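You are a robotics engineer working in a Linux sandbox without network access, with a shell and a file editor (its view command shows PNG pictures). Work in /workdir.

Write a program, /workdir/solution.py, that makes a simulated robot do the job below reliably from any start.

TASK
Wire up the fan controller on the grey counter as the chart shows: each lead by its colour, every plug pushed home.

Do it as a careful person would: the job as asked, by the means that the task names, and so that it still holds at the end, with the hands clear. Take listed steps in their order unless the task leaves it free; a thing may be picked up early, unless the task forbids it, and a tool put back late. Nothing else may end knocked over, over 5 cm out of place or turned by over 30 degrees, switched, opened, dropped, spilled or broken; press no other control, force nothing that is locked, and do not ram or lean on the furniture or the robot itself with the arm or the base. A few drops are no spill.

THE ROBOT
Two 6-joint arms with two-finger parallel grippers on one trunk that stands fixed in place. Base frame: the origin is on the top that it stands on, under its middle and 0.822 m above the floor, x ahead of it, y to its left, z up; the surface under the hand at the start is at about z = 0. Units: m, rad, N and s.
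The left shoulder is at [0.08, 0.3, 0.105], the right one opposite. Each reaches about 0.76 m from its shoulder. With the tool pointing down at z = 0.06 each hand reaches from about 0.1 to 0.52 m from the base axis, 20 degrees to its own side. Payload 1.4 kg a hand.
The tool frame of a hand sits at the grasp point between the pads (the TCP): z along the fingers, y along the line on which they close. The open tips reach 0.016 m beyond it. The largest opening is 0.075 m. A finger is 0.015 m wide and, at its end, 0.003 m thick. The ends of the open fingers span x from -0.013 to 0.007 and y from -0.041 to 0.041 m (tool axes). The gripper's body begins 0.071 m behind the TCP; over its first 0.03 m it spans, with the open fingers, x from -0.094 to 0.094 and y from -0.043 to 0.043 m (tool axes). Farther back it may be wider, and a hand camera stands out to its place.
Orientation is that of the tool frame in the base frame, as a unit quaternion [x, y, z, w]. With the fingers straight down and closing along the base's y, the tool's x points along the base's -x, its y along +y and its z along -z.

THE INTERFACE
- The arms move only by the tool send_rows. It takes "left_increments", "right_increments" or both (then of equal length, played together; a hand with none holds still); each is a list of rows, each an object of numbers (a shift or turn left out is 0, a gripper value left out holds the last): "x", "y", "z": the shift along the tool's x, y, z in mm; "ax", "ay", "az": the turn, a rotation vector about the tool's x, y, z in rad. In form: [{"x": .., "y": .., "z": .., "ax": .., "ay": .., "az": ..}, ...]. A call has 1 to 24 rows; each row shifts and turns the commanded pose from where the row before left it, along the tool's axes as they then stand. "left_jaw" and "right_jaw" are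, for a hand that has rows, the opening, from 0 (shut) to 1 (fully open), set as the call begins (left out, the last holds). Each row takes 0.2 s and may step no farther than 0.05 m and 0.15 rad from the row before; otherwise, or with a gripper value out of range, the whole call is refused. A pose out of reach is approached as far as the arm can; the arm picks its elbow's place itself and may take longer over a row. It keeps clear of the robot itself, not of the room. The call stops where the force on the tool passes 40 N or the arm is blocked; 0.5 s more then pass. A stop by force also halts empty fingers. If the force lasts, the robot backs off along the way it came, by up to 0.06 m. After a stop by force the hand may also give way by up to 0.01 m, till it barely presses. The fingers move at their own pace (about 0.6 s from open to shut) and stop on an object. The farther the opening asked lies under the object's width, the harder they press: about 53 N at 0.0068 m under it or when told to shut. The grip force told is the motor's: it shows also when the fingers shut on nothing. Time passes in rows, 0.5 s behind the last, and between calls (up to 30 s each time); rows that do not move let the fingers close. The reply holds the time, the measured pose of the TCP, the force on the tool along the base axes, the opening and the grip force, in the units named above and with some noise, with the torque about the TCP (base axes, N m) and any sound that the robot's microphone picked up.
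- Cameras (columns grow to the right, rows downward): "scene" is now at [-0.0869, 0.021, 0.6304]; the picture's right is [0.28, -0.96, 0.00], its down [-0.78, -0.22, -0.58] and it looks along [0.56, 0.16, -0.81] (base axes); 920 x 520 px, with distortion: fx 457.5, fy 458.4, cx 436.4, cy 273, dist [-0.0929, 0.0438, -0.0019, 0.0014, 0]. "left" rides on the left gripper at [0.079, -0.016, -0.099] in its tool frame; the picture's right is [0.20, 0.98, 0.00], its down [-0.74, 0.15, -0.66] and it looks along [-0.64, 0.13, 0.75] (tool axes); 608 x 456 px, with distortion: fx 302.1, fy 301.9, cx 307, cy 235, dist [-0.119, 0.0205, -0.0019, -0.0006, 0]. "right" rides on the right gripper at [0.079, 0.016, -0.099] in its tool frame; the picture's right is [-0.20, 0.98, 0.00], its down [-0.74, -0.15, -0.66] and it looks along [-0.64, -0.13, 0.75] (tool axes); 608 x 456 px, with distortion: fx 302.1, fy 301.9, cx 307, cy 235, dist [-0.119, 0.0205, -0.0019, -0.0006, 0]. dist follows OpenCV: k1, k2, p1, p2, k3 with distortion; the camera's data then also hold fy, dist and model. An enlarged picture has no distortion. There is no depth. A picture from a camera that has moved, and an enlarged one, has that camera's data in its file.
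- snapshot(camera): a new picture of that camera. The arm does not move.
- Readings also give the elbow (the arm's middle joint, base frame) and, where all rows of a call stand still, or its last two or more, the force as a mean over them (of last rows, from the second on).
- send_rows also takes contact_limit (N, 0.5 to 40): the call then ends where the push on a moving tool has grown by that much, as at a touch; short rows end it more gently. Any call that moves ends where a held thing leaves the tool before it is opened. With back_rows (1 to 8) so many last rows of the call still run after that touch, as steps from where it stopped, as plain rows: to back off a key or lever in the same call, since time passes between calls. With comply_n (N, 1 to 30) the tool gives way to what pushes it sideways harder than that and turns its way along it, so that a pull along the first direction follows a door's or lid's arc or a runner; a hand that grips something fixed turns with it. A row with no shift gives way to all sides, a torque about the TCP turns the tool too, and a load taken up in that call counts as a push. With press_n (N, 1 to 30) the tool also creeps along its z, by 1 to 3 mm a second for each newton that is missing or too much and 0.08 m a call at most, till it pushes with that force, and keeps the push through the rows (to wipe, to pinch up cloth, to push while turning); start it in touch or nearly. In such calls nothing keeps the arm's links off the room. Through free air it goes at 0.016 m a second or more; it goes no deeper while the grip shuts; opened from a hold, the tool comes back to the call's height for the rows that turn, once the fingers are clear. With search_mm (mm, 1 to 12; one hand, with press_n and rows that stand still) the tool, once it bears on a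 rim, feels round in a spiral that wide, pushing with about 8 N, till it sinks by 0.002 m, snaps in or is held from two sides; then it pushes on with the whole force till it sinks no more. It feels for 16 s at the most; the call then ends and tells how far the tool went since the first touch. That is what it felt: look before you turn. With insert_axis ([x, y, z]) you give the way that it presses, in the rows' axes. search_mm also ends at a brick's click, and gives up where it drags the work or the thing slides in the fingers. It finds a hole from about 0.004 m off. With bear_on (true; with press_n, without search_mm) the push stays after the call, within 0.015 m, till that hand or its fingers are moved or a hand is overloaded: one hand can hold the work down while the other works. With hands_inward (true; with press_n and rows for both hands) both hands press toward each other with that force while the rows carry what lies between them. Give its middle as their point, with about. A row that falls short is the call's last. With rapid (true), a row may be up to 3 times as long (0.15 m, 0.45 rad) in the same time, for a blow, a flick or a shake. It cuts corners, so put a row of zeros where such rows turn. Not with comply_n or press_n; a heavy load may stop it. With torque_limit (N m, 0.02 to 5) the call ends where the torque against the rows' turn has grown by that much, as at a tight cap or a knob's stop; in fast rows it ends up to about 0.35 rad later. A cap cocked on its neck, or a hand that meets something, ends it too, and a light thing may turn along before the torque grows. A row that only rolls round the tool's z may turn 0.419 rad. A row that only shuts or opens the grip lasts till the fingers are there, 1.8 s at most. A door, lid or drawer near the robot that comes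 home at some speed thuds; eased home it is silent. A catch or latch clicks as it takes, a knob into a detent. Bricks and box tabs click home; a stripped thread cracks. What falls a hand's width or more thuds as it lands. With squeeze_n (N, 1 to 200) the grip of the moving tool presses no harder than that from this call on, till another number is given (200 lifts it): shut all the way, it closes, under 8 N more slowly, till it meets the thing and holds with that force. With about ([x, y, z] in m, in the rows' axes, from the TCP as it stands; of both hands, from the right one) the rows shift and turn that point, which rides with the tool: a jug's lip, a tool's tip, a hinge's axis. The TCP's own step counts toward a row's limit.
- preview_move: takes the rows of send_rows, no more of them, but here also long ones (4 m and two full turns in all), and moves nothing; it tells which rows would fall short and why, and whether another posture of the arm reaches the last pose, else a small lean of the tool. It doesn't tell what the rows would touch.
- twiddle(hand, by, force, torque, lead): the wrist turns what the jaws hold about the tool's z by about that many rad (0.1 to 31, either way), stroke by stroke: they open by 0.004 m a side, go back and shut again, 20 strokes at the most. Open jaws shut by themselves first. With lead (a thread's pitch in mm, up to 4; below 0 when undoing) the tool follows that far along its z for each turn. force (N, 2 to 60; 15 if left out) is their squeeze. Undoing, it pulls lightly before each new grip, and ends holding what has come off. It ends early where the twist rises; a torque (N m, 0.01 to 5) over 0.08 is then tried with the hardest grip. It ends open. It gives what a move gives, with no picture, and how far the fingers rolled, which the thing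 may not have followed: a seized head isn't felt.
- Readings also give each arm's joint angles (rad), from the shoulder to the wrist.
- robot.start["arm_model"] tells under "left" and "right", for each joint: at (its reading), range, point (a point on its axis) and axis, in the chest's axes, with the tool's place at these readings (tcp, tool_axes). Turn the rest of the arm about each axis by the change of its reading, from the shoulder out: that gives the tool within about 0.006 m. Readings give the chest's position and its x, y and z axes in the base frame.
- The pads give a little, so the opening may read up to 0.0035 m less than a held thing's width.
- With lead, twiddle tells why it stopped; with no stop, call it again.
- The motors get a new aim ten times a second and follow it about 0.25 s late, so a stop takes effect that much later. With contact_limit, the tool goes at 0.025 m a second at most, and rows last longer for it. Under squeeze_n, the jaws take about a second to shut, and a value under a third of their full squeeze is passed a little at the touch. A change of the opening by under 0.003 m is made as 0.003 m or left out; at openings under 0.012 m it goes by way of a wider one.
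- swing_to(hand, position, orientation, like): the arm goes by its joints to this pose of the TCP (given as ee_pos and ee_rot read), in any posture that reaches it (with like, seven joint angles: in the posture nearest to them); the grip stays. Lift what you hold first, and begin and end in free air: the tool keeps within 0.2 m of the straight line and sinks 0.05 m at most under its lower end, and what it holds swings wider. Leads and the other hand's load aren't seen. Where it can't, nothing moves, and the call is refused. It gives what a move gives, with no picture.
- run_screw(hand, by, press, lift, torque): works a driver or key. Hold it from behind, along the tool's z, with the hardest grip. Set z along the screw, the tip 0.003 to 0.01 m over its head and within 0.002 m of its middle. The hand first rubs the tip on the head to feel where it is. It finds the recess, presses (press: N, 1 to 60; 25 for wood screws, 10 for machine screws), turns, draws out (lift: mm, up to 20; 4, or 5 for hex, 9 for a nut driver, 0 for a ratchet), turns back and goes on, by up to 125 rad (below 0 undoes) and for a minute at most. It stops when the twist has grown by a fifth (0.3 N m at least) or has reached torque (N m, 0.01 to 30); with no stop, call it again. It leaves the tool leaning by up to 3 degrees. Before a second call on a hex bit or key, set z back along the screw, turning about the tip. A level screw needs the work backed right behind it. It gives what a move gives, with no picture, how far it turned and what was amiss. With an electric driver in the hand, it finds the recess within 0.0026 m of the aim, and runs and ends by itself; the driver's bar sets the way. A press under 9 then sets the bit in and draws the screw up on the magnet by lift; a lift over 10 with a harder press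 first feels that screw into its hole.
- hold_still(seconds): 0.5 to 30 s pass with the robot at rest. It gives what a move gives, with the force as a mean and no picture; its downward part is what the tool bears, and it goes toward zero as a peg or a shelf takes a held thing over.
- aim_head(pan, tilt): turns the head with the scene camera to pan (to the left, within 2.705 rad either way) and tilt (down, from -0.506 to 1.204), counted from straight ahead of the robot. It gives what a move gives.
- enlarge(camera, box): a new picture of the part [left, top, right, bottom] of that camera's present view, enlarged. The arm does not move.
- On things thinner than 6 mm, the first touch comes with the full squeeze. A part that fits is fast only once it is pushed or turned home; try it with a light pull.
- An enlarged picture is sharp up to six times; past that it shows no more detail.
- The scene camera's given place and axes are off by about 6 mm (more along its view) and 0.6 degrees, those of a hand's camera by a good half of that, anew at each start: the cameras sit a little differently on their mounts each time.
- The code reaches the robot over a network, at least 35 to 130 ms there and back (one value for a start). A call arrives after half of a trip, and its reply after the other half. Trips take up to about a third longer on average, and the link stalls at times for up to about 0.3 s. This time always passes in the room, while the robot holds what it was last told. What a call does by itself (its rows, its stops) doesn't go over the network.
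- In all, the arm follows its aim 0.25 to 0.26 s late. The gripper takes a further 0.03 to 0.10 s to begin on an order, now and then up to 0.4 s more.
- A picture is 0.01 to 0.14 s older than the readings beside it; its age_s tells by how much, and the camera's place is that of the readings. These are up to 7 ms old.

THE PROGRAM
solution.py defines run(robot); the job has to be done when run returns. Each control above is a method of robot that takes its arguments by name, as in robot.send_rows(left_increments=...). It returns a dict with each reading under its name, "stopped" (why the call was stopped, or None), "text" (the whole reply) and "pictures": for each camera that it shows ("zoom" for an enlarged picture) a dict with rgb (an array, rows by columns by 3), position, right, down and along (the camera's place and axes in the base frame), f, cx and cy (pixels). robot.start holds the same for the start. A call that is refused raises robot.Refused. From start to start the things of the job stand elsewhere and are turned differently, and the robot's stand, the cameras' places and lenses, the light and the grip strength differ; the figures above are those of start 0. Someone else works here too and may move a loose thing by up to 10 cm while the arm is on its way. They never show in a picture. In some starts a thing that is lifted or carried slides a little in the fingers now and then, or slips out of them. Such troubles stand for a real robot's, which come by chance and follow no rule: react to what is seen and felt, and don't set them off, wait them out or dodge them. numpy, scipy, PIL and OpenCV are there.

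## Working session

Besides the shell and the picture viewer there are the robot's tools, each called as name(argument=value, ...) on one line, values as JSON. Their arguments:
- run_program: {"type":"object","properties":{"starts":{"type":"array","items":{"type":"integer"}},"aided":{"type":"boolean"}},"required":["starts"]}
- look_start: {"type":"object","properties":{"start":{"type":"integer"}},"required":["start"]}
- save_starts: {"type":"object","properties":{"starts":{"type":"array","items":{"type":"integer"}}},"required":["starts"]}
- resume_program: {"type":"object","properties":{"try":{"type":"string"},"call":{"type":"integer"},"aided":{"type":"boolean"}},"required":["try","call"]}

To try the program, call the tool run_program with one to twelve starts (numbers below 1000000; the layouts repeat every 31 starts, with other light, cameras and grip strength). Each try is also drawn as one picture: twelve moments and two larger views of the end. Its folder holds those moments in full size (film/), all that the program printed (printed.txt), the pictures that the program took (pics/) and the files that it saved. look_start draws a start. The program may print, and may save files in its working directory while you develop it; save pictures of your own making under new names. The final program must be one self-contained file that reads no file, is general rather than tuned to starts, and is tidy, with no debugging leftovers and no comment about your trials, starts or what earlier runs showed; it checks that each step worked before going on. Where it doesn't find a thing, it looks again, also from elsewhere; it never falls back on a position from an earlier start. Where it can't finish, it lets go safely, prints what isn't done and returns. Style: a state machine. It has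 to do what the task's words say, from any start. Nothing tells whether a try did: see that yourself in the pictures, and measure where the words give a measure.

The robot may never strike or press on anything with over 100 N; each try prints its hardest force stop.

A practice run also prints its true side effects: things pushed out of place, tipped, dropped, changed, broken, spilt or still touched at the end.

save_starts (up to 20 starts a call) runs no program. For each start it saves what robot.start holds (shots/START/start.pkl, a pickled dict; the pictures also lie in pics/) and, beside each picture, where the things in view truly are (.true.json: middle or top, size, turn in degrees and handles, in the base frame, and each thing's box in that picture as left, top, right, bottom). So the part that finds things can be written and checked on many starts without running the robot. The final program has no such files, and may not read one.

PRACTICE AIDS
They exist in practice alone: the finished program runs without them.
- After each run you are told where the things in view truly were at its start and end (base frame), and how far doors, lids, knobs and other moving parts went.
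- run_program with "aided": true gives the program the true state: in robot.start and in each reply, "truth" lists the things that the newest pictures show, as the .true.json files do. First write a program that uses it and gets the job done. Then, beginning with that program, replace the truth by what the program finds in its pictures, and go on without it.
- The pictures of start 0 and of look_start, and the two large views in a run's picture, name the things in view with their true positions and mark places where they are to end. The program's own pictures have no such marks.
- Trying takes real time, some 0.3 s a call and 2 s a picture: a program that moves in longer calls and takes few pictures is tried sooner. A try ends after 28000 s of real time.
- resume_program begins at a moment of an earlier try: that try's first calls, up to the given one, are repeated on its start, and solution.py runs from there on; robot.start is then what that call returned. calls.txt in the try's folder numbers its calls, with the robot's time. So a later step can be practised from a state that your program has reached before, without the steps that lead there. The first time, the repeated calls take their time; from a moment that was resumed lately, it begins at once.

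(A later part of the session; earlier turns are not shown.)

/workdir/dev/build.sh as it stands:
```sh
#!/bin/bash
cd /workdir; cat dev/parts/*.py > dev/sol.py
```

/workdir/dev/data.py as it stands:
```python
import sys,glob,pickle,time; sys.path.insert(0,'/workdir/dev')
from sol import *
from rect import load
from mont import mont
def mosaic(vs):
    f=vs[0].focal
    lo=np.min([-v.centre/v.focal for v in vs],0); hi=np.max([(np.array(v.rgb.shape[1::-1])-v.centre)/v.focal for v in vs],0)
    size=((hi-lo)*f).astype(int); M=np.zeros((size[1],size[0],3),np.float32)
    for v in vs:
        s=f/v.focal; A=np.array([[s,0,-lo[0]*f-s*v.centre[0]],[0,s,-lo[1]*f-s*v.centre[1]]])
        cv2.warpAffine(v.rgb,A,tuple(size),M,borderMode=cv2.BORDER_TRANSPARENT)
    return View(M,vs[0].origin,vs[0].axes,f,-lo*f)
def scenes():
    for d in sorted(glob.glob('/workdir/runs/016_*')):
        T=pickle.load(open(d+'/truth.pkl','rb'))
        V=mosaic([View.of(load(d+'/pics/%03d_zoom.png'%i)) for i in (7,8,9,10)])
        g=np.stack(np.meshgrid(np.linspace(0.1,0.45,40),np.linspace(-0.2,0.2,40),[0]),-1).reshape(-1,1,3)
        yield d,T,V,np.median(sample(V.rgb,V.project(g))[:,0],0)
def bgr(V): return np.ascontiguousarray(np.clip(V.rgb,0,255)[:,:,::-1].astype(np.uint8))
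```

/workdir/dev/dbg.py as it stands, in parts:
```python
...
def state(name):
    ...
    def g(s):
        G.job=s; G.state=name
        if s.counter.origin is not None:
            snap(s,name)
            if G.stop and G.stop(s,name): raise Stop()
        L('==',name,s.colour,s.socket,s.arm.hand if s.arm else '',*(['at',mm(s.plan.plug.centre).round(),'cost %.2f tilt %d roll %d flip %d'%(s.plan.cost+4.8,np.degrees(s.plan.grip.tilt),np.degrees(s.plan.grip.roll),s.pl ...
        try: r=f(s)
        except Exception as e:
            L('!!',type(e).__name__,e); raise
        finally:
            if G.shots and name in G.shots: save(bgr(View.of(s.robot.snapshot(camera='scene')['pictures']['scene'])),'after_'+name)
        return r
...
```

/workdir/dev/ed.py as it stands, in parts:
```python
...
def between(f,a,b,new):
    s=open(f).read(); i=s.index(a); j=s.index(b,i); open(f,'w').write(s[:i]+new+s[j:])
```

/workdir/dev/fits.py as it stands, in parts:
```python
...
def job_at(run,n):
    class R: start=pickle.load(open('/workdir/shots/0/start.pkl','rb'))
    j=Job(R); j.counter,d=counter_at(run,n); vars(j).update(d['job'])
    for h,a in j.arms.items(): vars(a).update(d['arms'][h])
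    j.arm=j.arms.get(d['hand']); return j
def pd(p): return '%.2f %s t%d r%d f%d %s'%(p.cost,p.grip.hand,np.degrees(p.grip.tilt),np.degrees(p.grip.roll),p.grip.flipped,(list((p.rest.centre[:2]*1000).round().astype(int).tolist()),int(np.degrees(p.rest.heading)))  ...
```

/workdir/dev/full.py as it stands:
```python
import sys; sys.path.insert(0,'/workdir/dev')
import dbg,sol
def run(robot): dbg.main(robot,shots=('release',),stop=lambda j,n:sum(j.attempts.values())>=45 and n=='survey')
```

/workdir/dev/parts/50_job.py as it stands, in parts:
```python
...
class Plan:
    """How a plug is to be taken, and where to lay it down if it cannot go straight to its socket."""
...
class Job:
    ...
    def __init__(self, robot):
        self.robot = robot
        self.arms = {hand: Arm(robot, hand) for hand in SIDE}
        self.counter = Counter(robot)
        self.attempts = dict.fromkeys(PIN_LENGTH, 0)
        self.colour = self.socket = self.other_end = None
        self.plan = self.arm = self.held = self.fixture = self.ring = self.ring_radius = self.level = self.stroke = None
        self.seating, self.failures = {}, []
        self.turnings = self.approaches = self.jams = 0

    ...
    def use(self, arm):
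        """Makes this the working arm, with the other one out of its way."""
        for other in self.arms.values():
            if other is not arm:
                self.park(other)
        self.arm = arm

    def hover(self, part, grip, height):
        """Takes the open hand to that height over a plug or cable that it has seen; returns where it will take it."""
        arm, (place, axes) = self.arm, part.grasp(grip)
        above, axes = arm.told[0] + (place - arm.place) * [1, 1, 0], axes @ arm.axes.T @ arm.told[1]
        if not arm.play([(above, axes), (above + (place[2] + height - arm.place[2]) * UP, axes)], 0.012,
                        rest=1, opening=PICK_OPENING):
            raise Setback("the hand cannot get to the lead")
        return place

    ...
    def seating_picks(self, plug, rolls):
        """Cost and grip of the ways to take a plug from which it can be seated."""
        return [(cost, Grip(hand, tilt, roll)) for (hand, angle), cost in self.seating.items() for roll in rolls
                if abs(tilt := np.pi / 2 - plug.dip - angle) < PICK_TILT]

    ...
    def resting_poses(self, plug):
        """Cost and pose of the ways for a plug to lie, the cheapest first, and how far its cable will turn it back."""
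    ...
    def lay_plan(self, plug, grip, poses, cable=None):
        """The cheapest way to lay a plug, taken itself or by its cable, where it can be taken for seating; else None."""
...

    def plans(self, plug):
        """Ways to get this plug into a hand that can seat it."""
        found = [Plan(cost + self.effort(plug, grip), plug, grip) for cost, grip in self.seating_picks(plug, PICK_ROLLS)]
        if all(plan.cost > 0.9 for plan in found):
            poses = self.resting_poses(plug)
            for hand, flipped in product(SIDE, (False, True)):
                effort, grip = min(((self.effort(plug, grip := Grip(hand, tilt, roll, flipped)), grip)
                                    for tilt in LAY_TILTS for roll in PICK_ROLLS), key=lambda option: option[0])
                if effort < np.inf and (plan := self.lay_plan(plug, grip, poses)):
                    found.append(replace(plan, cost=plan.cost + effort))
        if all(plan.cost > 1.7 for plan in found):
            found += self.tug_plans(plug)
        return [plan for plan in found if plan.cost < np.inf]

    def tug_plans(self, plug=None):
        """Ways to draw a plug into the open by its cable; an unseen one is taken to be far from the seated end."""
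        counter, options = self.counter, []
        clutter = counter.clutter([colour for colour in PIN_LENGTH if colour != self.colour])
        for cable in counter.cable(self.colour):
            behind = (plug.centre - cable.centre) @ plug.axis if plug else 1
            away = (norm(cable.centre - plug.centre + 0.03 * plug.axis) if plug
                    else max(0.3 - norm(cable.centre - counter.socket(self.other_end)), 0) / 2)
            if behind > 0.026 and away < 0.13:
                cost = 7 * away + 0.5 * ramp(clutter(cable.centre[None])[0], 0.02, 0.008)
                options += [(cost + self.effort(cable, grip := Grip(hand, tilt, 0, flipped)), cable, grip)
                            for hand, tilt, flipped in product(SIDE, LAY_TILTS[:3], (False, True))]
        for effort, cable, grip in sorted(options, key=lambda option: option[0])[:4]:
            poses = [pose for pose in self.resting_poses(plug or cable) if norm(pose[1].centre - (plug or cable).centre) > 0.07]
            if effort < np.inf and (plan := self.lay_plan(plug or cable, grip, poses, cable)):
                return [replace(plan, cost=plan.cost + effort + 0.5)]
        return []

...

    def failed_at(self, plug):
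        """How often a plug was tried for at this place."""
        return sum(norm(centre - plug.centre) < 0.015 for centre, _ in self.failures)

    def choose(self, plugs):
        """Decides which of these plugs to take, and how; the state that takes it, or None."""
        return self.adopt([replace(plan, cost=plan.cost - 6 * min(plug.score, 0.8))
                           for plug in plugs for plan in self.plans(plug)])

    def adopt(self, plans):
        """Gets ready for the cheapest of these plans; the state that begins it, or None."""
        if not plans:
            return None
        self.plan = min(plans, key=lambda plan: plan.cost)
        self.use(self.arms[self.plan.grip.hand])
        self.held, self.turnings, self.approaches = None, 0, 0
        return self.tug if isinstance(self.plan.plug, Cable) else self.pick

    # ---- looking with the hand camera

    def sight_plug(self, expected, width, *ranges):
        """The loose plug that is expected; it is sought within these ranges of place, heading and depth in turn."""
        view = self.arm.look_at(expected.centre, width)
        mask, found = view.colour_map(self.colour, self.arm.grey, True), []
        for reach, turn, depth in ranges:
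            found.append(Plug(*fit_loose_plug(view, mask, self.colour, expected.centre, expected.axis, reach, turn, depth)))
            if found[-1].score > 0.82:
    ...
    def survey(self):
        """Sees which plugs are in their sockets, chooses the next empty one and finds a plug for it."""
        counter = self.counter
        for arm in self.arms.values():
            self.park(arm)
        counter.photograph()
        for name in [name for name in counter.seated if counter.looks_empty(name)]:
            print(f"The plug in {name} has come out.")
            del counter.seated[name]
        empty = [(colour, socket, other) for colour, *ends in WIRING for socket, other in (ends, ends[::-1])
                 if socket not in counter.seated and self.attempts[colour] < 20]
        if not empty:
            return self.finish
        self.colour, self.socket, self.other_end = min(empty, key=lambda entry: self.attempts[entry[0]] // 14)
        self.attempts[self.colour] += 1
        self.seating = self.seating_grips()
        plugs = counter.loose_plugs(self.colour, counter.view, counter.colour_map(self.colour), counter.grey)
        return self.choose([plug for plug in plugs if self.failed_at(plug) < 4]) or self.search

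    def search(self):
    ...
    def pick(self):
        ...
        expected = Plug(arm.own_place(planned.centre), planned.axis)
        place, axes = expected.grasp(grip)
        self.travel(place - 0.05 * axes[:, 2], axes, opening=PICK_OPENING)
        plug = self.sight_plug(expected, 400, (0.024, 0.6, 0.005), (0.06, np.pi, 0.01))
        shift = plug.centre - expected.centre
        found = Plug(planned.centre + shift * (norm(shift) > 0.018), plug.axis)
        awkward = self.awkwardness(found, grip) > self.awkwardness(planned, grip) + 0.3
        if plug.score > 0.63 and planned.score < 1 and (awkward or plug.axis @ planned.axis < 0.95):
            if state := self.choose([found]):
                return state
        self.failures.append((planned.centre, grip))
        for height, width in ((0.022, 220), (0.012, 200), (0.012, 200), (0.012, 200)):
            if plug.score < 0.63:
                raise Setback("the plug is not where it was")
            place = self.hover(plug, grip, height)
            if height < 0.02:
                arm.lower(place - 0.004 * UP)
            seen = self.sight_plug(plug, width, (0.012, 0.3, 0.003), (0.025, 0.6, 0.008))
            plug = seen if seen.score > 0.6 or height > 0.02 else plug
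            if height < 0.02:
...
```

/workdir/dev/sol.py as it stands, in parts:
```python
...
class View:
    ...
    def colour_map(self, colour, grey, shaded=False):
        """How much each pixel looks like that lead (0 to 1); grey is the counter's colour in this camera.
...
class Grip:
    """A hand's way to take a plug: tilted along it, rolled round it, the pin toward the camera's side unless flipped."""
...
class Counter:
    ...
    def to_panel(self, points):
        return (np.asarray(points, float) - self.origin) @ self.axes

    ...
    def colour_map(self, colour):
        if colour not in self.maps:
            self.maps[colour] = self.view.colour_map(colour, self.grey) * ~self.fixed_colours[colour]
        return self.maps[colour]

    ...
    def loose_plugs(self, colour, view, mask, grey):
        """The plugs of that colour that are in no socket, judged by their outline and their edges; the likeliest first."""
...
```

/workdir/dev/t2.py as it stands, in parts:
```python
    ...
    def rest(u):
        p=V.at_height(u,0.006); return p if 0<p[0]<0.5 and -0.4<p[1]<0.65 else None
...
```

```bash
cd /workdir && python - <<'E'
import sys; sys.path.insert(0,'dev'); from ed import *
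between(J,'    def plans(self, plug):','    def tug_plans(','''    def lay_plans(self, plug, poses):
        """The best way for each hand, either way round, to take a plug and lay it in one of these poses."""
        found = []
        for hand, flipped in product(SIDE, (False, True)):
            effort, grip = min(((self.effort(plug, grip := Grip(hand, tilt, roll, flipped)), grip)
                                for tilt in LAY_TILTS for roll in PICK_ROLLS), key=lambda option: option[0])
            if effort < np.inf and (plan := self.lay_plan(plug, grip, poses)):
                found.append(replace(plan, cost=plan.cost + effort))
        return found

    def plans(self, plug):
        """Ways to get this plug into a hand that can seat it."""
        found = [Plan(cost + self.effort(plug, grip), plug, grip) for cost, grip in self.seating_picks(plug, PICK_ROLLS)]
        if all(plan.cost > 0.9 for plan in found):
            found += self.lay_plans(plug, self.resting_poses(plug))
        if all(plan.cost > 1.7 for plan in found):
            found += self.tug_plans(plug)
        return [plan for plan in found if plan.cost < np.inf]

    def spread_plans(self, plugs):
        """Ways to open out a lead that lies folded beside the controller, where one plug would push the other against it."""
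        socket = self.counter.socket(self.socket)
        beside = [plug for plug in plugs if norm(plug.centre - socket) < 0.2 and self.counter.to_panel(plug.centre)[0] > -0.04]
        if len(beside) < 2 or self.attempts[self.colour] > 3 or self.other_end in self.counter.seated or SOCKETS[self.socket][0]:
            return []
        front, back = sorted(beside[:2], key=lambda plug: plug.centre[0])
        return self.lay_plans(front, [(cost, rest, spring) for cost, rest, spring in self.resting_poses(front)
                                      if 0.19 < norm(rest.centre - back.centre) < 0.26 and 0.12 < norm(rest.centre - socket) < 0.25
                                      and self.counter.to_panel(rest.centre)[0] < -0.1])

''')
between(J,'    def choose(self, plugs):','    # ---- looking with','''    def choose(self, plugs):
        """Decides which of these plugs to take, and how; the state that takes it, or None."""
        socket = self.counter.socket(self.socket)
        return self.adopt([replace(plan, cost=plan.cost + 15 * max(0.8 - plug.score, 0) + 1.5 * norm(plug.centre - socket))
                           for plug in plugs for plan in self.plans(plug)])

    def adopt(self, plans):
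        """Gets ready for the cheapest of these plans; the state that begins it, or None."""
        if not plans:
            return None
        self.plan = min(plans, key=lambda plan: plan.cost)
        self.tries.append((self.plan.plug.centre, self.plan.grip))
        self.use(self.arms[self.plan.grip.hand])
        self.held, self.turnings, self.approaches = None, 0, 0
        return self.tug if isinstance(self.plan.plug, Cable) else self.pick

''')
sub(J,'self.failures','self.tries',0)
sub(J,'''        return self.choose([plug for plug in plugs if self.failed_at(plug) < 4]) or self.search
''','''        plugs = [plug for plug in plugs if self.tries_at(plug) < 4]
        return self.adopt(self.spread_plans(plugs)) or self.choose(plugs) or self.search
''')
sub(J,'failed_at','tries_at',0)
sub(J,'''            if state := self.choose([found]):
                return state
        self.tries.append((planned.centre, grip))
''','''            first_try = self.tries.pop()
            if state := self.choose([found]):
                return state
            self.tries.append(first_try)
''')
sub(J,'''        self.tries.append((planned.centre, grip))
        cable =''','''        cable =''')
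sub(J,'''                        rest=1, opening=PICK_OPENING):''','''                        rest=1, opening=PICK_OPENING, contact_limit=HOME_FORCE):''')
sub(D,'s.plan.cost+4.8','s.plan.cost')
E
grep -n "tries" dev/parts/50_job.py
```

```text
39:        self.seating, self.tries = {}, []
170:        haul += sum(0.15 * ramp(norm(spots - centre, axis=1), 0.09, 0.03) for centre, _ in self.tries)
199:            for centre, other in self.tries if norm(centre - part.centre) < 0.015)
263:    def tries_at(self, plug):
265:        return sum(norm(centre - plug.centre) < 0.015 for centre, _ in self.tries)
278:        self.tries.append((self.plan.plug.centre, self.plan.grip))
400:        plugs = [plug for plug in plugs if self.tries_at(plug) < 4]
416:                     if self.tries_at(plug) < 3]
436:            first_try = self.tries.pop()
439:            self.tries.append(first_try)
645:        self.tries.clear()
```

```bash
cd /workdir && sh dev/build.sh && cat /tmp/q20.py | head -30; for r in 053_start7 053_start18 053_start4 053_start10 051_start0; do grep -m1 "== pick yellow" runs/$r/log.txt | cut -c1-120; done
```

```text
import sys; sys.path.insert(0,'/workdir/dev')
from fits import *
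j=job_at(sys.argv[1],int(sys.argv[2])); c=j.counter
ps=c.loose_plugs(j.colour,c.view,c.colour_map(j.colour),c.grey)
print(j.socket,{(h[0],int(round(np.degrees(a)))):round(float(v),2) for (h,a),v in j.seating.items()})
for p in ps:
    print('plug %.2f'%p.score,(p.centre*1000).round(),'panel',(c.to_panel(p.centre)*1000).round(),int(np.degrees(p.heading)))
    for h,f in product(SIDE,(False,True)):
        r=[]
        for t in LAY_TILTS:
            g=Grip(h,t,0,f); pl,ax=p.grasp(g)
            if inverse(h,pl,ax,0.07) is not None: r.append('t%d a%.2f room %d intr %.2f'%(round(np.degrees(t)),j.awkwardness(p,g),c.clearance(pl,ax)*1000,c.intrusion(pl,ax)))
        if r: print('   ',h,f,' | '.join(r))
    print('   ',[pd(q) for q in sorted(j.plans(p),key=lambda q:q.cost)[:4]])
 904 1220 1014 == pick yellow controller PIT left at [424. 360.   6.] cost 0.32 tilt 32 roll 0 flip 0 
 894 1180  970 == pick yellow controller PIT left at [406. 347.   7.] cost 1.12 tilt -14 roll 0 flip 0 (array([350., 350
 903 1206  992 == pick yellow controller PIT left at [379. 461.   6.] cost 0.48 tilt 2 roll 0 flip 0 
1174 1705 1390 == pick yellow controller PIT left at [380. 464.   5.] cost 0.64 tilt 13 roll 0 flip 0 
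 969 1303  938 == pick yellow controller PIT left at [370. 373.   7.] cost 0.32 tilt 32 roll 0 flip 0 
```

```bash
cd /workdir && cat > /tmp/q31.py <<'E'
import sys,time; sys.path.insert(0,'/workdir/dev')
from fits import *
for r,n in (('053_start7',904),('053_start18',894),('053_start4',903),('053_start10',1174)):
    j=job_at(r,n); c=j.counter; j.tries=[]
    ps=c.loose_plugs(j.colour,c.view,c.colour_map(j.colour),c.grey); t=time.time()
    print(r,[(c.to_panel(p.centre)*1000).round()[:2] for p in ps],[pd(q) for q in sorted(j.spread_plans(ps),key=lambda q:q.cost)[:2]],round(time.time()-t))
E
python /tmp/q31.py
```

```text
053_start7 [array([ 76., 227.]), array([120., 230.])] ['1.03 left t29 r0 f0 ([225, 325], -135)'] 1
053_start18 [array([119., 208.]), array([ 76., 216.])] ['1.02 left t29 r0 f0 ([175, 375], -149)'] 1
053_start4 [array([ 38., 236.]), array([ 77., 218.])] ['0.98 left t0 r0 f0 ([225, 475], -149)'] 0
053_start10 [array([ 38., 230.]), array([ 82., 228.])] ['0.98 left t14 r0 f0 ([225, 450], -135)', '1.08 left t0 r0 f1 ([225, 425], -75)'] 1
```

```bash
cd /workdir && cp dev/full.py solution.py && cp -r dev/parts dev/parts_058
```

```text
(no output)
```

run_program(starts=[97,94,95,115,119,113])

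```text
start 97: the program ran to its end; ended at 2289 s after 1732 calls; force stops 0; side effects: none; picture: runs/058_start97/film.png
truly, at the start (base frame, m): yellow lead middle [0.448, 0.578, 0.002]; yellow plug middle [0.375, 0.466, 0.006], turned 156.0 degrees; yellow plug middle [0.415, 0.448, 0.006], turned -24.0 degrees; green lead middle [0.13, -0.005, 0.002]; green plug middle [0.117, 0.128, 0.006], turned 176.0 degrees; green plug middle [0.161, 0.125, 0.006], turned -4.0 degrees; white lead middle [0.416, -0.151, 0.002]; white plug middle [0.402, -0.019, 0.006], turned 177.0 degrees; white plug middle [0.446, -0.021, 0.006], turned -3.0 degrees; blue lead middle [0.185, 0.512, 0.002]; blue plug middle [0.157, 0.383, 0.006], turned 177.0 degrees; blue plug middle [0.201, 0.382, 0.006], turned 177.0 degrees; red lead middle [0.269, 0.232, 0.002]; red plug middle [0.221, 0.114, 0.006], turned 159.0 degrees; red plug middle [0.262, 0.099, 0.006], turned 158.0 degrees; orange lead middle [0.336, -0.144, 0.002]
truly, at the end (base frame, m): yellow lead middle [0.456, 0.379, 0.067]; yellow plug middle [0.52, 0.478, 0.052], turned 109.0 degrees; yellow plug middle [0.337, 0.33, 0.053], turned 160.0 degrees; green lead middle [0.457, 0.328, 0.054]; green plug middle [0.52, 0.422, 0.052], turned 159.0 degrees; green plug middle [0.337, 0.28, 0.052], turned -23.0 degrees; white lead middle [0.442, 0.268, 0.059]; white plug middle [0.519, 0.3, 0.052], turned 64.0 degrees; white plug middle [0.337, 0.23, 0.052], turned -26.0 degrees; blue lead middle [0.465, 0.12, 0.08]; blue plug middle [0.52, 0.17, 0.054], turned 120.0 degrees; blue plug middle [0.337, 0.18, 0.054], turned 152.0 degrees; red lead middle [0.453, 0.087, 0.057]; red plug middle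 [0.338, 0.13, 0.055], turned 120.0 degrees; red plug middle [0.521, 0.037, 0.056], turned 136.0 degrees; orange lead middle [0.583, -0.074, 0.04]
white lead, controller ALARM: the plug is not where it was
white lead, buzzer ALARM: the hand cannot get to the lead
orange lead, battery LIGHT: the plug has left the fingers
orange lead, battery LIGHT: the place is out of reach
orange lead, grill LIGHT: the plug is not where it was
orange lead, grill LIGHT: the plug is not where it was
orange lead, grill LIGHT: the hand cannot get to the lead
orange lead, grill LIGHT: the hand cannot get to the lead
orange lead, grill LIGHT: no plug is seen where a hand can take it
orange lead, grill LIGHT: no plug is seen where a hand can take it
orange lead, grill LIGHT: no plug is seen where a hand can take it
orange lead, grill LIGHT: no plug is seen where a hand can take it
orange lead, grill LIGHT: no plug is seen where a hand can take it
Not done: no plug is home in grill LIGHT
calls 1732 time 2288.7

start 94: the program ran to its end; ended at 2292 s after 1683 calls; force stops 0; side effects: none; picture: runs/058_start94/film.png
truly, at the start (base frame, m): yellow lead middle [0.324, 0.489, 0.002]; yellow plug middle [0.358, 0.359, 0.006], turned -156.0 degrees; yellow plug middle [0.398, 0.377, 0.006], turned 24.0 degrees; green lead middle [0.182, -0.105, 0.002]; green plug middle [0.132, 0.019, 0.006], turned -167.0 degrees; green plug middle [0.175, 0.028, 0.006], turned 12.0 degrees; white lead middle [0.356, -0.216, 0.002]; white plug middle [0.406, -0.092, 0.006], turned 149.0 degrees; white plug middle [0.444, -0.115, 0.006], turned -31.0 degrees; blue lead middle [0.198, 0.488, 0.002]; blue plug middle [0.185, 0.357, 0.006], turned -176.0 degrees; blue plug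 middle [0.229, 0.36, 0.006], turned -176.0 degrees; red lead middle [0.262, 0.132, 0.002]; red plug middle [0.219, 0.01, 0.006], turned 164.0 degrees; red plug middle [0.262, -0.001, 0.006], turned 163.0 degrees; orange lead middle [0.276, -0.212, 0.002]
truly, at the end (base frame, m): yellow lead middle [0.443, 0.319, 0.061]; yellow plug middle [0.337, 0.23, 0.052], turned -172.0 degrees; yellow plug middle [0.52, 0.378, 0.052], turned -162.0 degrees; green lead middle [0.423, 0.238, 0.067]; green plug middle [0.52, 0.322, 0.052], turned -156.0 degrees; green plug middle [0.337, 0.18, 0.052], turned 44.0 degrees; white lead middle [0.458, 0.156, 0.06]; white plug middle [0.337, 0.13, 0.052], turned -41.0 degrees; white plug middle [0.52, 0.2, 0.052], turned 9.0 degrees; blue lead middle [0.441, 0.012, 0.058]; blue plug middle [0.52, 0.07, 0.054], turned 131.0 degrees; blue plug middle [0.337, 0.08, 0.054], turned 163.0 degrees; red lead middle [0.452, 0.013, 0.054]; red plug middle [0.52, -0.062, 0.054], turned 142.0 degrees; red plug middle [0.337, 0.029, 0.055], turned -106.0 degrees; orange lead middle [0.556, -0.233, 0.071]
white lead, controller ALARM: the plug is not properly in the fingers
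yellow lead, hub PIT: the hand cannot get to the lead
orange lead, battery LIGHT: the plug has left the fingers
orange lead, grill LIGHT: the fingers do not get down round the plug
orange lead, grill LIGHT: the fingers do not get down round the plug
orange lead, grill LIGHT: the fingers do not get down round the plug
orange lead, grill LIGHT: the plug is not where it was
orange lead, grill LIGHT: the fingers do not get down round the plug
orange lead, grill LIGHT: the plug is not where it was
The plug in battery LIGHT has come out.
orange lead, battery LIGHT: the hand cannot get to the lead
orange lead, battery LIGHT: the hand cannot get to the lead
orange lead, battery LIGHT: the hand cannot get to the lead
orange lead, battery LIGHT: the hand cannot get to the lead
orange lead, battery LIGHT: the arm was stopped on its way
All twelve plugs are home.
calls 1683 time 2291.5

start 95: the program ran to its end; ended at 1992 s after 1517 calls; force stops 0; side effects: none; picture: runs/058_start95/film.png
truly, at the start (base frame, m): yellow lead middle [0.354, 0.481, 0.002]; yellow plug middle [0.385, 0.352, 0.006], turned -157.0 degrees; yellow plug middle [0.425, 0.369, 0.006], turned 23.0 degrees; green lead middle [0.23, -0.13, 0.002]; green plug middle [0.227, 0.003, 0.006], turned 172.0 degrees; green plug middle [0.27, -0.003, 0.006], turned -8.0 degrees; white lead middle [0.375, -0.201, 0.004]; white plug middle [0.401, -0.07, 0.006], turned -37.0 degrees; white plug middle [0.441, -0.085, 0.006], turned -17.0 degrees; blue lead middle [0.204, 0.493, 0.002]; blue plug middle [0.236, 0.366, 0.006], turned -176.0 degrees; red lead middle [0.229, 0.216, 0.002]; red plug middle [0.178, 0.095, 0.006], turned 166.0 degrees; red plug middle [0.22, 0.085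, 0.006], turned 131.0 degrees; orange lead middle [0.384, -0.181, 0.004]; orange plug middle [0.301, -0.082, 0.006], turned 24.0 degrees
truly, at the end (base frame, m): yellow lead middle [0.457, 0.336, 0.062]; yellow plug middle [0.337, 0.28, 0.052], turned -164.0 degrees; yellow plug middle [0.52, 0.428, 0.052], turned -153.0 degrees; green lead middle [0.425, 0.313, 0.06]; green plug middle [0.337, 0.23, 0.055], turned -40.0 degrees; green plug middle [0.52, 0.372, 0.052], turned -102.0 degrees; white lead middle [0.42, 0.244, 0.059]; white plug middle [0.337, 0.18, 0.052], turned -18.0 degrees; white plug middle [0.52, 0.25, 0.052], turned -30.0 degrees; blue lead middle [0.456, 0.145, 0.061]; blue plug middle [0.519, 0.12, 0.054], turned 125.0 degrees; blue plug middle [0.337, 0.131, 0.055], turned 167.0 degrees; red lead middle [0.459, 0.07, 0.078]; red plug middle [0.52, -0.012, 0.054], turned -125.0 degrees; red plug middle [0.337, 0.08, 0.054], turned 162.0 degrees; orange lead middle [0.571, -0.137, 0.09]
red lead, battery POWER: the place is out of reach
red lead, battery POWER: the socket is out of reach with this grip
orange lead, battery LIGHT: the socket is out of reach with this grip
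All twelve plugs are home.
calls 1517 time 1992.0

start 115: the program ran to its end; ended at 2462 s after 1701 calls; force stops 0; side effects: none; picture: runs/058_start115/film.png
truly, at the start (base frame, m): yellow lead middle [0.45, 0.6, 0.002]; yellow plug middle [0.39, 0.481, 0.006], turned 163.0 degrees; yellow plug middle [0.432, 0.468, 0.006], turned -17.0 degrees; green lead middle [0.132, -0.05, 0.002]; green plug middle [0.123, 0.083, 0.006], turned 174.0 degrees; green plug middle [0.167, 0.078, 0.006], turned -6.0 degrees; white lead middle [0.434, -0.131, 0.002]; white plug middle [0.395, -0.004, 0.006], turned -172.0 degrees; white plug middle [0.438, 0.002, 0.006], turned 8.0 degrees; blue lead middle [0.178, 0.532, 0.002]; blue plug middle [0.218, 0.407, 0.006], turned 130.0 degrees; blue plug middle [0.257, 0.427, 0.006], turned -153.0 degrees; red lead middle [0.203, 0.328, 0.005]; red plug middle [0.197, 0.252, 0.006], turned -157.0 degrees; red plug middle [0.24, 0.249, 0.006], turned -4.0 degrees; orange lead middle [0.326, -0.116, 0.002]
truly, at the end (base frame, m): yellow lead middle [0.435, 0.425, 0.051]; yellow plug middle [0.337, 0.33, 0.052], turned -117.0 degrees; yellow plug middle [0.52, 0.478, 0.052], turned -158.0 degrees; green lead middle [0.453, 0.328, 0.068]; green plug middle [0.519, 0.422, 0.052], turned -142.0 degrees; green plug middle [0.337, 0.28, 0.052], turned -26.0 degrees; white lead middle [0.418, 0.307, 0.065]; white plug middle [0.337, 0.23, 0.052], turned 7.0 degrees; white plug middle [0.52, 0.3, 0.052], turned 113.0 degrees; blue lead middle [0.44, 0.1, 0.087]; blue plug middle [0.337, 0.18, 0.054], turned 178.0 degrees; blue plug middle [0.52, 0.17, 0.054], turned -50.0 degrees; red lead middle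 [0.301, 0.053, 0.036]; red plug middle [0.254, -0.125, 0.006], turned 135.0 degrees; red plug middle [0.337, 0.13, 0.055], turned 123.0 degrees; orange lead middle [0.547, -0.117, 0.087]
red lead, battery POWER: the plug is not where it was
red lead, battery POWER: the plug is not where it was
red lead, battery POWER: the plug is not where it was
red lead, battery POWER: the plug is not where it was
red lead, battery POWER: the plug is not where it was
red lead, battery POWER: the plug is not where it was
red lead, battery POWER: the plug is not where it was
red lead, battery POWER: the fingers missed the cable
red lead, battery POWER: the hand cannot get to the lead
red lead, battery POWER: the plug is not where it was
red lead, battery POWER: the hand cannot get to the lead
yellow lead, hub PIT: the plug is not where it was
orange lead, battery LIGHT: the plug is not where it was
orange lead, battery LIGHT: the plug cannot be stood up in the fingers
orange lead, battery LIGHT: the hand cannot get to the lead
red lead, battery POWER: the socket is out of reach with this grip
red lead, battery POWER: the plug has left the fingers
Not done: no plug is home in battery POWER
calls 1701 time 2462.1

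start 119: the program ran to its end; ended at 1748 s after 1318 calls; force stops 0; side effects: none; picture: runs/058_start119/film.png
truly, at the start (base frame, m): yellow lead middle [0.365, 0.467, 0.002]; yellow plug middle [0.335, 0.337, 0.006], turned 177.0 degrees; yellow plug middle [0.379, 0.334, 0.006], turned -4.0 degrees; green lead middle [0.168, -0.209, 0.004]; green plug middle [0.108, -0.083, 0.006], turned 14.0 degrees; green plug middle [0.155, -0.083, 0.006], turned 18.0 degrees; white lead middle [0.329, -0.179, 0.002]; white plug middle [0.36, -0.049, 0.006], turned 157.0 degrees; white plug middle [0.401, -0.067, 0.006], turned -23.0 degrees; blue lead middle [0.18, 0.438, 0.002]; blue plug middle [0.177, 0.307, 0.006], turned 176.0 degrees; blue plug middle [0.221, 0.313, 0.006], turned 12.0 degrees; red lead middle [0.174, 0.214, 0.002]; red plug middle [0.093, 0.111, 0.006], turned 158.0 degrees; red plug middle [0.134, 0.094, 0.006], turned 157.0 degrees; orange lead middle [0.214, -0.197, 0.002]
truly, at the end (base frame, m): yellow lead middle [0.388, 0.343, 0.063]; yellow plug middle [0.287, 0.23, 0.052], turned -173.0 degrees; yellow plug middle [0.47, 0.378, 0.052], turned -155.0 degrees; green lead middle [0.436, 0.202, 0.09]; green plug middle [0.287, 0.18, 0.052], turned -2.0 degrees; green plug middle [0.47, 0.322, 0.052], turned 118.0 degrees; white lead middle [0.392, 0.101, 0.055]; white plug middle [0.287, 0.13, 0.052], turned -46.0 degrees; white plug middle [0.47, 0.2, 0.052], turned -80.0 degrees; blue lead middle [0.415, 0.02, 0.074]; blue plug middle [0.469, 0.07, 0.054], turned 131.0 degrees; blue plug middle [0.287, 0.08, 0.054], turned 137.0 degrees; red lead middle [0.401, -0.001, 0.06]; red plug middle [0.47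, -0.062, 0.054], turned 144.0 degrees; red plug middle [0.287, 0.03, 0.054], turned -146.0 degrees; orange lead middle [0.525, -0.177, 0.066]
red lead, controller POWER: the arm was stopped on its way
red lead, battery POWER: the socket is out of reach with this grip
All twelve plugs are home.
calls 1318 time 1748.0

start 113: the program ran to its end; ended at 3028 s after 1981 calls; force stops 0; side effects: yellow lead is still touched; picture: runs/058_start113/film.png
truly, at the start (base frame, m): yellow lead middle [0.369, 0.461, 0.002]; yellow plug middle [0.355, 0.329, 0.006], turned -177.0 degrees; yellow plug middle [0.399, 0.331, 0.006], turned 3.0 degrees; green lead middle [0.269, -0.175, 0.002]; green plug middle [0.227, -0.048, 0.006], turned -171.0 degrees; green plug middle [0.27, -0.041, 0.006], turned 9.0 degrees; white lead middle [0.446, -0.166, 0.002]; white plug middle [0.403, -0.04, 0.006], turned -171.0 degrees; white plug middle [0.447, -0.033, 0.006], turned 9.0 degrees; blue lead middle [0.197, 0.326, 0.002]; blue plug middle [0.119, 0.22, 0.006], turned 153.0 degrees; blue plug middle [0.158, 0.2, 0.006], turned 153.0 degrees; red lead middle [0.188, 0.195, 0.002]; red plug middle [0.155, 0.068, 0.006], turned -155.0 degrees; red plug middle [0.195, 0.087, 0.006], turned -155.0 degrees; orange lead middle [0.345, -0.218, 0.002]
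truly, at the end (base frame, m): yellow lead middle [0.272, 0.287, 0.022]; yellow plug middle [0.337, 0.23, 0.052], turned -157.0 degrees; yellow plug middle [0.231, 0.237, 0.006], turned -71.0 degrees; green lead middle [0.425, 0.262, 0.059]; green plug middle [0.337, 0.18, 0.052], turned 41.0 degrees; green plug middle [0.52, 0.322, 0.052], turned -23.0 degrees; white lead middle [0.448, 0.165, 0.101]; white plug middle [0.337, 0.13, 0.053], turned -54.0 degrees; white plug middle [0.52, 0.2, 0.052], turned -130.0 degrees; blue lead middle [0.4, 0.094, 0.057]; blue plug middle [0.52, 0.07, 0.054], turned -97.0 degrees; blue plug middle [0.336, 0.08, 0.056], turned 150.0 degrees; red lead middle [0.451, 0.074, 0.093]; red plug middle [0.519, -0.061, 0.056], turned 37.0 degrees; red plug middle [0.343, 0.106, 0.046], turned 50.0 degrees; orange lead middle [0.345, -0.218, 0.002]
The plug in battery POWER has come out.
The plug in blower FAN has come out.
red lead, battery POWER: the hand cannot get to the lead
red lead, battery POWER: the fingers missed the plug
red lead, battery POWER: the plug is not where it was
red lead, battery POWER: the plug is not where it was
red lead, battery POWER: the plug is not where it was
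red lead, battery POWER: the plug is not where it was
red lead, battery POWER: the hand cannot get to the lead
red lead, battery POWER: the plug has left the fingers
red lead, battery POWER: the plug cannot be stood up in the fingers
blue lead, blower FAN: the plug is not where it was
blue lead, blower FAN: the plug is not where it was
The plug in controller POWER has come out.
blue lead, blower FAN: the hand cannot get to the lead
blue lead, blower FAN: the arm was stopped on its way
white lead, controller ALARM: the plug has left the fingers
white lead, controller ALARM: the hand cannot get to the lead
white lead, buzzer ALARM: the hand cannot get to the lead
white lead, buzzer ALARM: the hand cannot get to the lead
white lead, buzzer ALARM: the plug is not where it was
white lead, buzzer ALARM: the plug is not where it was
white lead, buzzer ALARM: the plug cannot be stood up in the fingers
yellow lead, hub PIT: the hand cannot get to the lead
dev stop
calls 1981 time 3028.1
```

```bash
cd /workdir; for s in 97 94 95; do echo "--- $s"; sh dev/sum.sh 058_start$s; done
```

```text
--- 97

20 red con.POW L (209,112) c0.61 t13 20/-3/79 22/-5/43 23/-6/24 c w w OK
144 red bat.POW L (246,68) c1.04 t2 19/-1/90 20/-5/60 21/-5/42 c OK
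247 blu con.FAN L (191,382) c0.68 t32 20/-5/56 23/-6/21 c OK
317 blu blo.FAN L (184,370) c1.22 t2 19/-1/72 19/-2/50 20/-9/35 c w OK
428 whi con.ALA R (394,-26) c1.36 t-29 F ->(275,50)@119 !plug is not where it was
440 whi con.ALA R (436,-29) c1.40 t-29 F ->(300,50)@119
472 whi con.ALA L (310,39) c0.77 t2 18/-3/77 19/1/44 20/-2/32 c w OK
577 whi buz.ALA L (366,28) c1.60 t0 F ->(175,25)@-135
611 whi buz.ALA L (186,17) c1.03 t23 [stop617] !hand cannot get to lead
625 whi buz.ALA L (184,18) c1.46 t13 21/-2/81 22/-4/42 23/-4/23 c w OK
737 gre con.MEA L (148,121) c0.72 t23 23/-5/64 26/-5/26 c OK
807 gre hub.MEA L (164,197) c0.93 t32 21/-7/58 25/-7/23 c w OK
897 yel con.PIT L (368,468) c0.97 t0 ->(225,400)@-135
927 yel con.PIT L (415,441) c0.53 t32 19/-3/58 22/-7/27 c w OK
1011 yel hub.PIT L (218,400) c0.93 t2 21/-2/86 22/-4/55 25/-7/23 c w OK
1137 ora bat.LIG R (348,-20) c1.14 t-14 F ->(275,-25)@119
1170 ora bat.LIG R (279,-25) c0.66 t32
1172 ora bat.LIG R (299,-18) c1.22 t-14 F ->(250,-50)@119
1206 ora bat.LIG L (274,-49) c1.50 t0 ->(225,-75)@135
1237 ora bat.LIG R (240,-64) c1.13 t32 17/-10/56 !plug has left fingers
1290 ora bat.LIG R (535,-66) c2.79 t-29 F ->(450,-225)@-59
1293 ora bat.LIG R (484,-90) c1.13 t-11 18/-2/66 19/-7/26 c !place is out of reach
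1374 ora bat.LIG R (422,-251) c0.68 t32 20/-5/49 22/-7/30 c OK
1462 search
1470 ora gri.LIG L (531,14) c2.83 t-29 r14 ->(300,-125)@-165
1474 ora gri.LIG L (532,-4) c2.96 t-29 r-14 ->(300,0)@135 !plug is not where it was
1502 ora gri.LIG R (531,3) c2.98 t23 r-14
1506 ora gri.LIG L (531,3) c3.28 t29 r-14 F ->(325,-150)@180 !plug is not where it was
1520 ora gri.LIG R (531,3) c3.11 t23 r-14
1523 ora gri.LIG R (531,3) c3.86 t-29 r-14 F ->(325,25)@119 !hand cannot get to lead
1535 ora gri.LIG R (531,3) c3.29 t23 r-14
1539 ora gri.LIG L (531,3) c4.14 t29 r-14 F ->(325,-150)@180 !hand cannot get to lead
1552 search !no plug is seen where a hand can
1588 search !no plug is seen where a hand can
1624 search !no plug is seen where a hand can
1660 search !no plug is seen where a hand can
1696 search !no plug is seen where a hand can
--- 94

20 red con.POW R (263,-4) c0.61 t2 20/-2/86 22/-5/58 22/-4/40 22/-4/40 22/-4/40 c OK
161 red bat.POW R (221,11) c0.94 t2 21/0/84 20/-2/39 c OK
231 blu con.FAN L (228,360) c0.77 t32 22/-5/52 24/-6/20 c OK
304 blu blo.FAN L (216,321) c1.01 t13 22/-1/62 22/-5/28 c OK
381 whi con.ALA R (413,-97) c1.39 t-29 F ->(275,-25)@90
412 whi con.ALA R (446,-118) c1.47 t-29 F ->(275,-25)@90
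442 whi con.ALA L (282,-20) c0.73 t2 19/6/80 16/3/41 !plug is not properly in fingers
512 whi con.ALA L (299,-8) c2.12 t0 F ->(175,75)@-149
515 whi con.ALA L (299,-8) c1.82 t0 F ->(175,75)@-149
546 whi con.ALA L (178,81) c0.61 t23 22/-3/62 26/-6/18 c OK
618 whi buz.ALA L (300,274) c0.55 t9
620 whi buz.ALA L (300,274) c0.67 t32 24/-4/46 26/-4/20 c OK
694 gre con.MEA L (176,24) c0.75 t13 22/-4/73 24/-3/39 26/-4/17 c OK
788 gre hub.MEA L (150,50) c1.05 t32 21/-3/54 25/-8/19 c w OK
877 yel con.PIT L (355,362) c0.97 t14 ->(225,300)@-105
908 yel con.PIT L (226,294) c0.51 t32 24/-5/53 27/-4/17 c w OK
988 yel hub.PIT L (451,392) c1.16 t-29 F ->(300,475)@105
990 yel hub.PIT L (451,392) c0.98 t-29 ->(400,400)@-165 !hand cannot get to lead
1001 yel hub.PIT L (452,392) c1.31 t-29 F ->(300,475)@105
1032 yel hub.PIT L (301,479) c0.67 t32 20/-5/57 24/-8/21 c OK
1115 ora bat.LIG R (338,-97) c1.19 t-29 F ->(275,-100)@119
1147 ora bat.LIG R (276,-93) c1.28 t32 20/-8/55 !plug has left fingers
1194 ora bat.LIG R (309,-92) c0.83 t32 20/-5/57 23/-6/26 c OK
1269 ora gri.LIG R (506,-187) c2.64 t-14 ->(400,-200)@-149 !fingers do not get down round pl
1295 ora gri.LIG R (505,-187) c3.27 t-14 ->(400,-200)@-149 !fingers do not get down round pl
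1322 ora gri.LIG R (505,-187) c3.70 t-29 ->(400,-200)@-149 !fingers do not get down round pl
1354 ora gri.LIG R (562,-197) c2.56 t-29 r-14 F ->(450,-275)@-75 !plug is not where it was
1364 ora gri.LIG R (506,-187) c4.23 t-14 ->(400,-200)@-149 !fingers do not get down round pl
1392 ora gri.LIG R (566,-198) c3.44 t-29 F ->(450,-275)@-75
1394 ora gri.LIG R (566,-198) c2.97 t-29 F ->(450,-275)@-75 !plug is not where it was
1405 search
1435 ora gri.LIG R (539,-146) c4.26 t-14 r14 F ->(450,-275)@-75
1437 ora gri.LIG R (540,-120) c1.48 t-31 13/4/35 c OK
1481 ora bat.LIG R (499,-192) c3.71 t-14 ->(350,-225)@-165
1483 ora bat.LIG R (499,-192) c2.05 t-12 [stop1488] !hand cannot get to lead
1495 ora bat.LIG R (501,-193) c4.20 t-14 ->(350,-225)@-165
1497 ora bat.LIG R (501,-193) c2.49 t-13 [stop1502] !hand cannot get to lead
1509 ora bat.LIG R (500,-193) c4.55 t-14 ->(350,-225)@-165
1511 ora bat.LIG R (500,-193) c2.88 t-13 [stop1516] !hand cannot get to lead
1523 ora bat.LIG R (501,-193) c4.99 t-14 ->(350,-225)@-165
1525 ora bat.LIG R (501,-193) c3.30 t-13 [stop1530] !hand cannot get to lead
1537 search !arm was stopped on its way
1545 search
1551 ora bat.LIG R (492,-194) c3.13 t-14 ->(350,-225)@-165
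1582 ora bat.LIG R (373,-229) c0.69 t13
1584 ora bat.LIG R (373,-229) c1.12 t0 ->(350,-225)@-149
1616 ora bat.LIG R (365,-229) c1.10 t13 22/-2/72 24/-5/42 c OK
--- 95

20 red con.POW L (216,82) c0.60 t13 20/-3/78 22/-5/49 23/-6/34 c OK
116 red bat.POW L (151,45) c0.92 t32 20/-5/58 22/-5/28 c !place is out of reach
175 red bat.POW R (189,142) c0.91 t23 19/-6/65 22/-6/12 c !socket is out of reach with this
235 red bat.POW R (293,-189) c0.84 t13 23/0/62 21/2/36 c OK
307 blu con.FAN L (232,369) c0.70 t32 21/-6/58 24/-6/26 c w OK
390 blu blo.FAN L (204,353) c1.00 t13 21/-0/62 21/-7/27 c OK
467 whi con.ALA R (403,-77) c1.41 t-29 F ->(300,0)@119
500 whi con.ALA L (299,1) c0.77 t2 23/-1/91 23/-2/63 25/-4/25 c OK
599 whi buz.ALA R (385,-49) c2.27 t-29 ->(200,25)@-135
638 whi buz.ALA L (206,18) c0.99 t23 21/-3/67 22/-5/41 24/-6/22 c OK
741 gre con.MEA L (221,-2) c0.86 t2 20/-1/88 21/-6/54 24/-8/25 c OK
839 gre hub.MEA L (290,36) c1.60 t0 F ->(200,50)@-135
871 gre hub.MEA L (199,40) c1.10 t23 20/-3/64 22/-5/36 c w OK
963 yel con.PIT L (383,356) c1.00 t29 ->(225,325)@-120
996 yel con.PIT L (224,327) c0.50 t32 20/-5/59 23/-6/24 c OK
1066 yel hub.PIT L (396,389) c2.15 t-14 ->(264,7)@3 TUG
1098 yel hub.PIT L (249,222) c1.03 t2 21/-2/89 22/-5/54 26/-8/22 c w w w OK
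1271 ora bat.LIG R (252,99) c1.40 t0 F ->(175,100)@150
1305 ora bat.LIG R (174,105) c0.98 t23 18/-5/64 21/-6/17 c !socket is out of reach with this
1371 ora bat.LIG R (414,-241) c0.62 t32 23/-6/53 24/-5/36 c OK
1444 ora gri.LIG R (349,13) c1.45 t13 20/-4/79 23/-5/35 c OK
```

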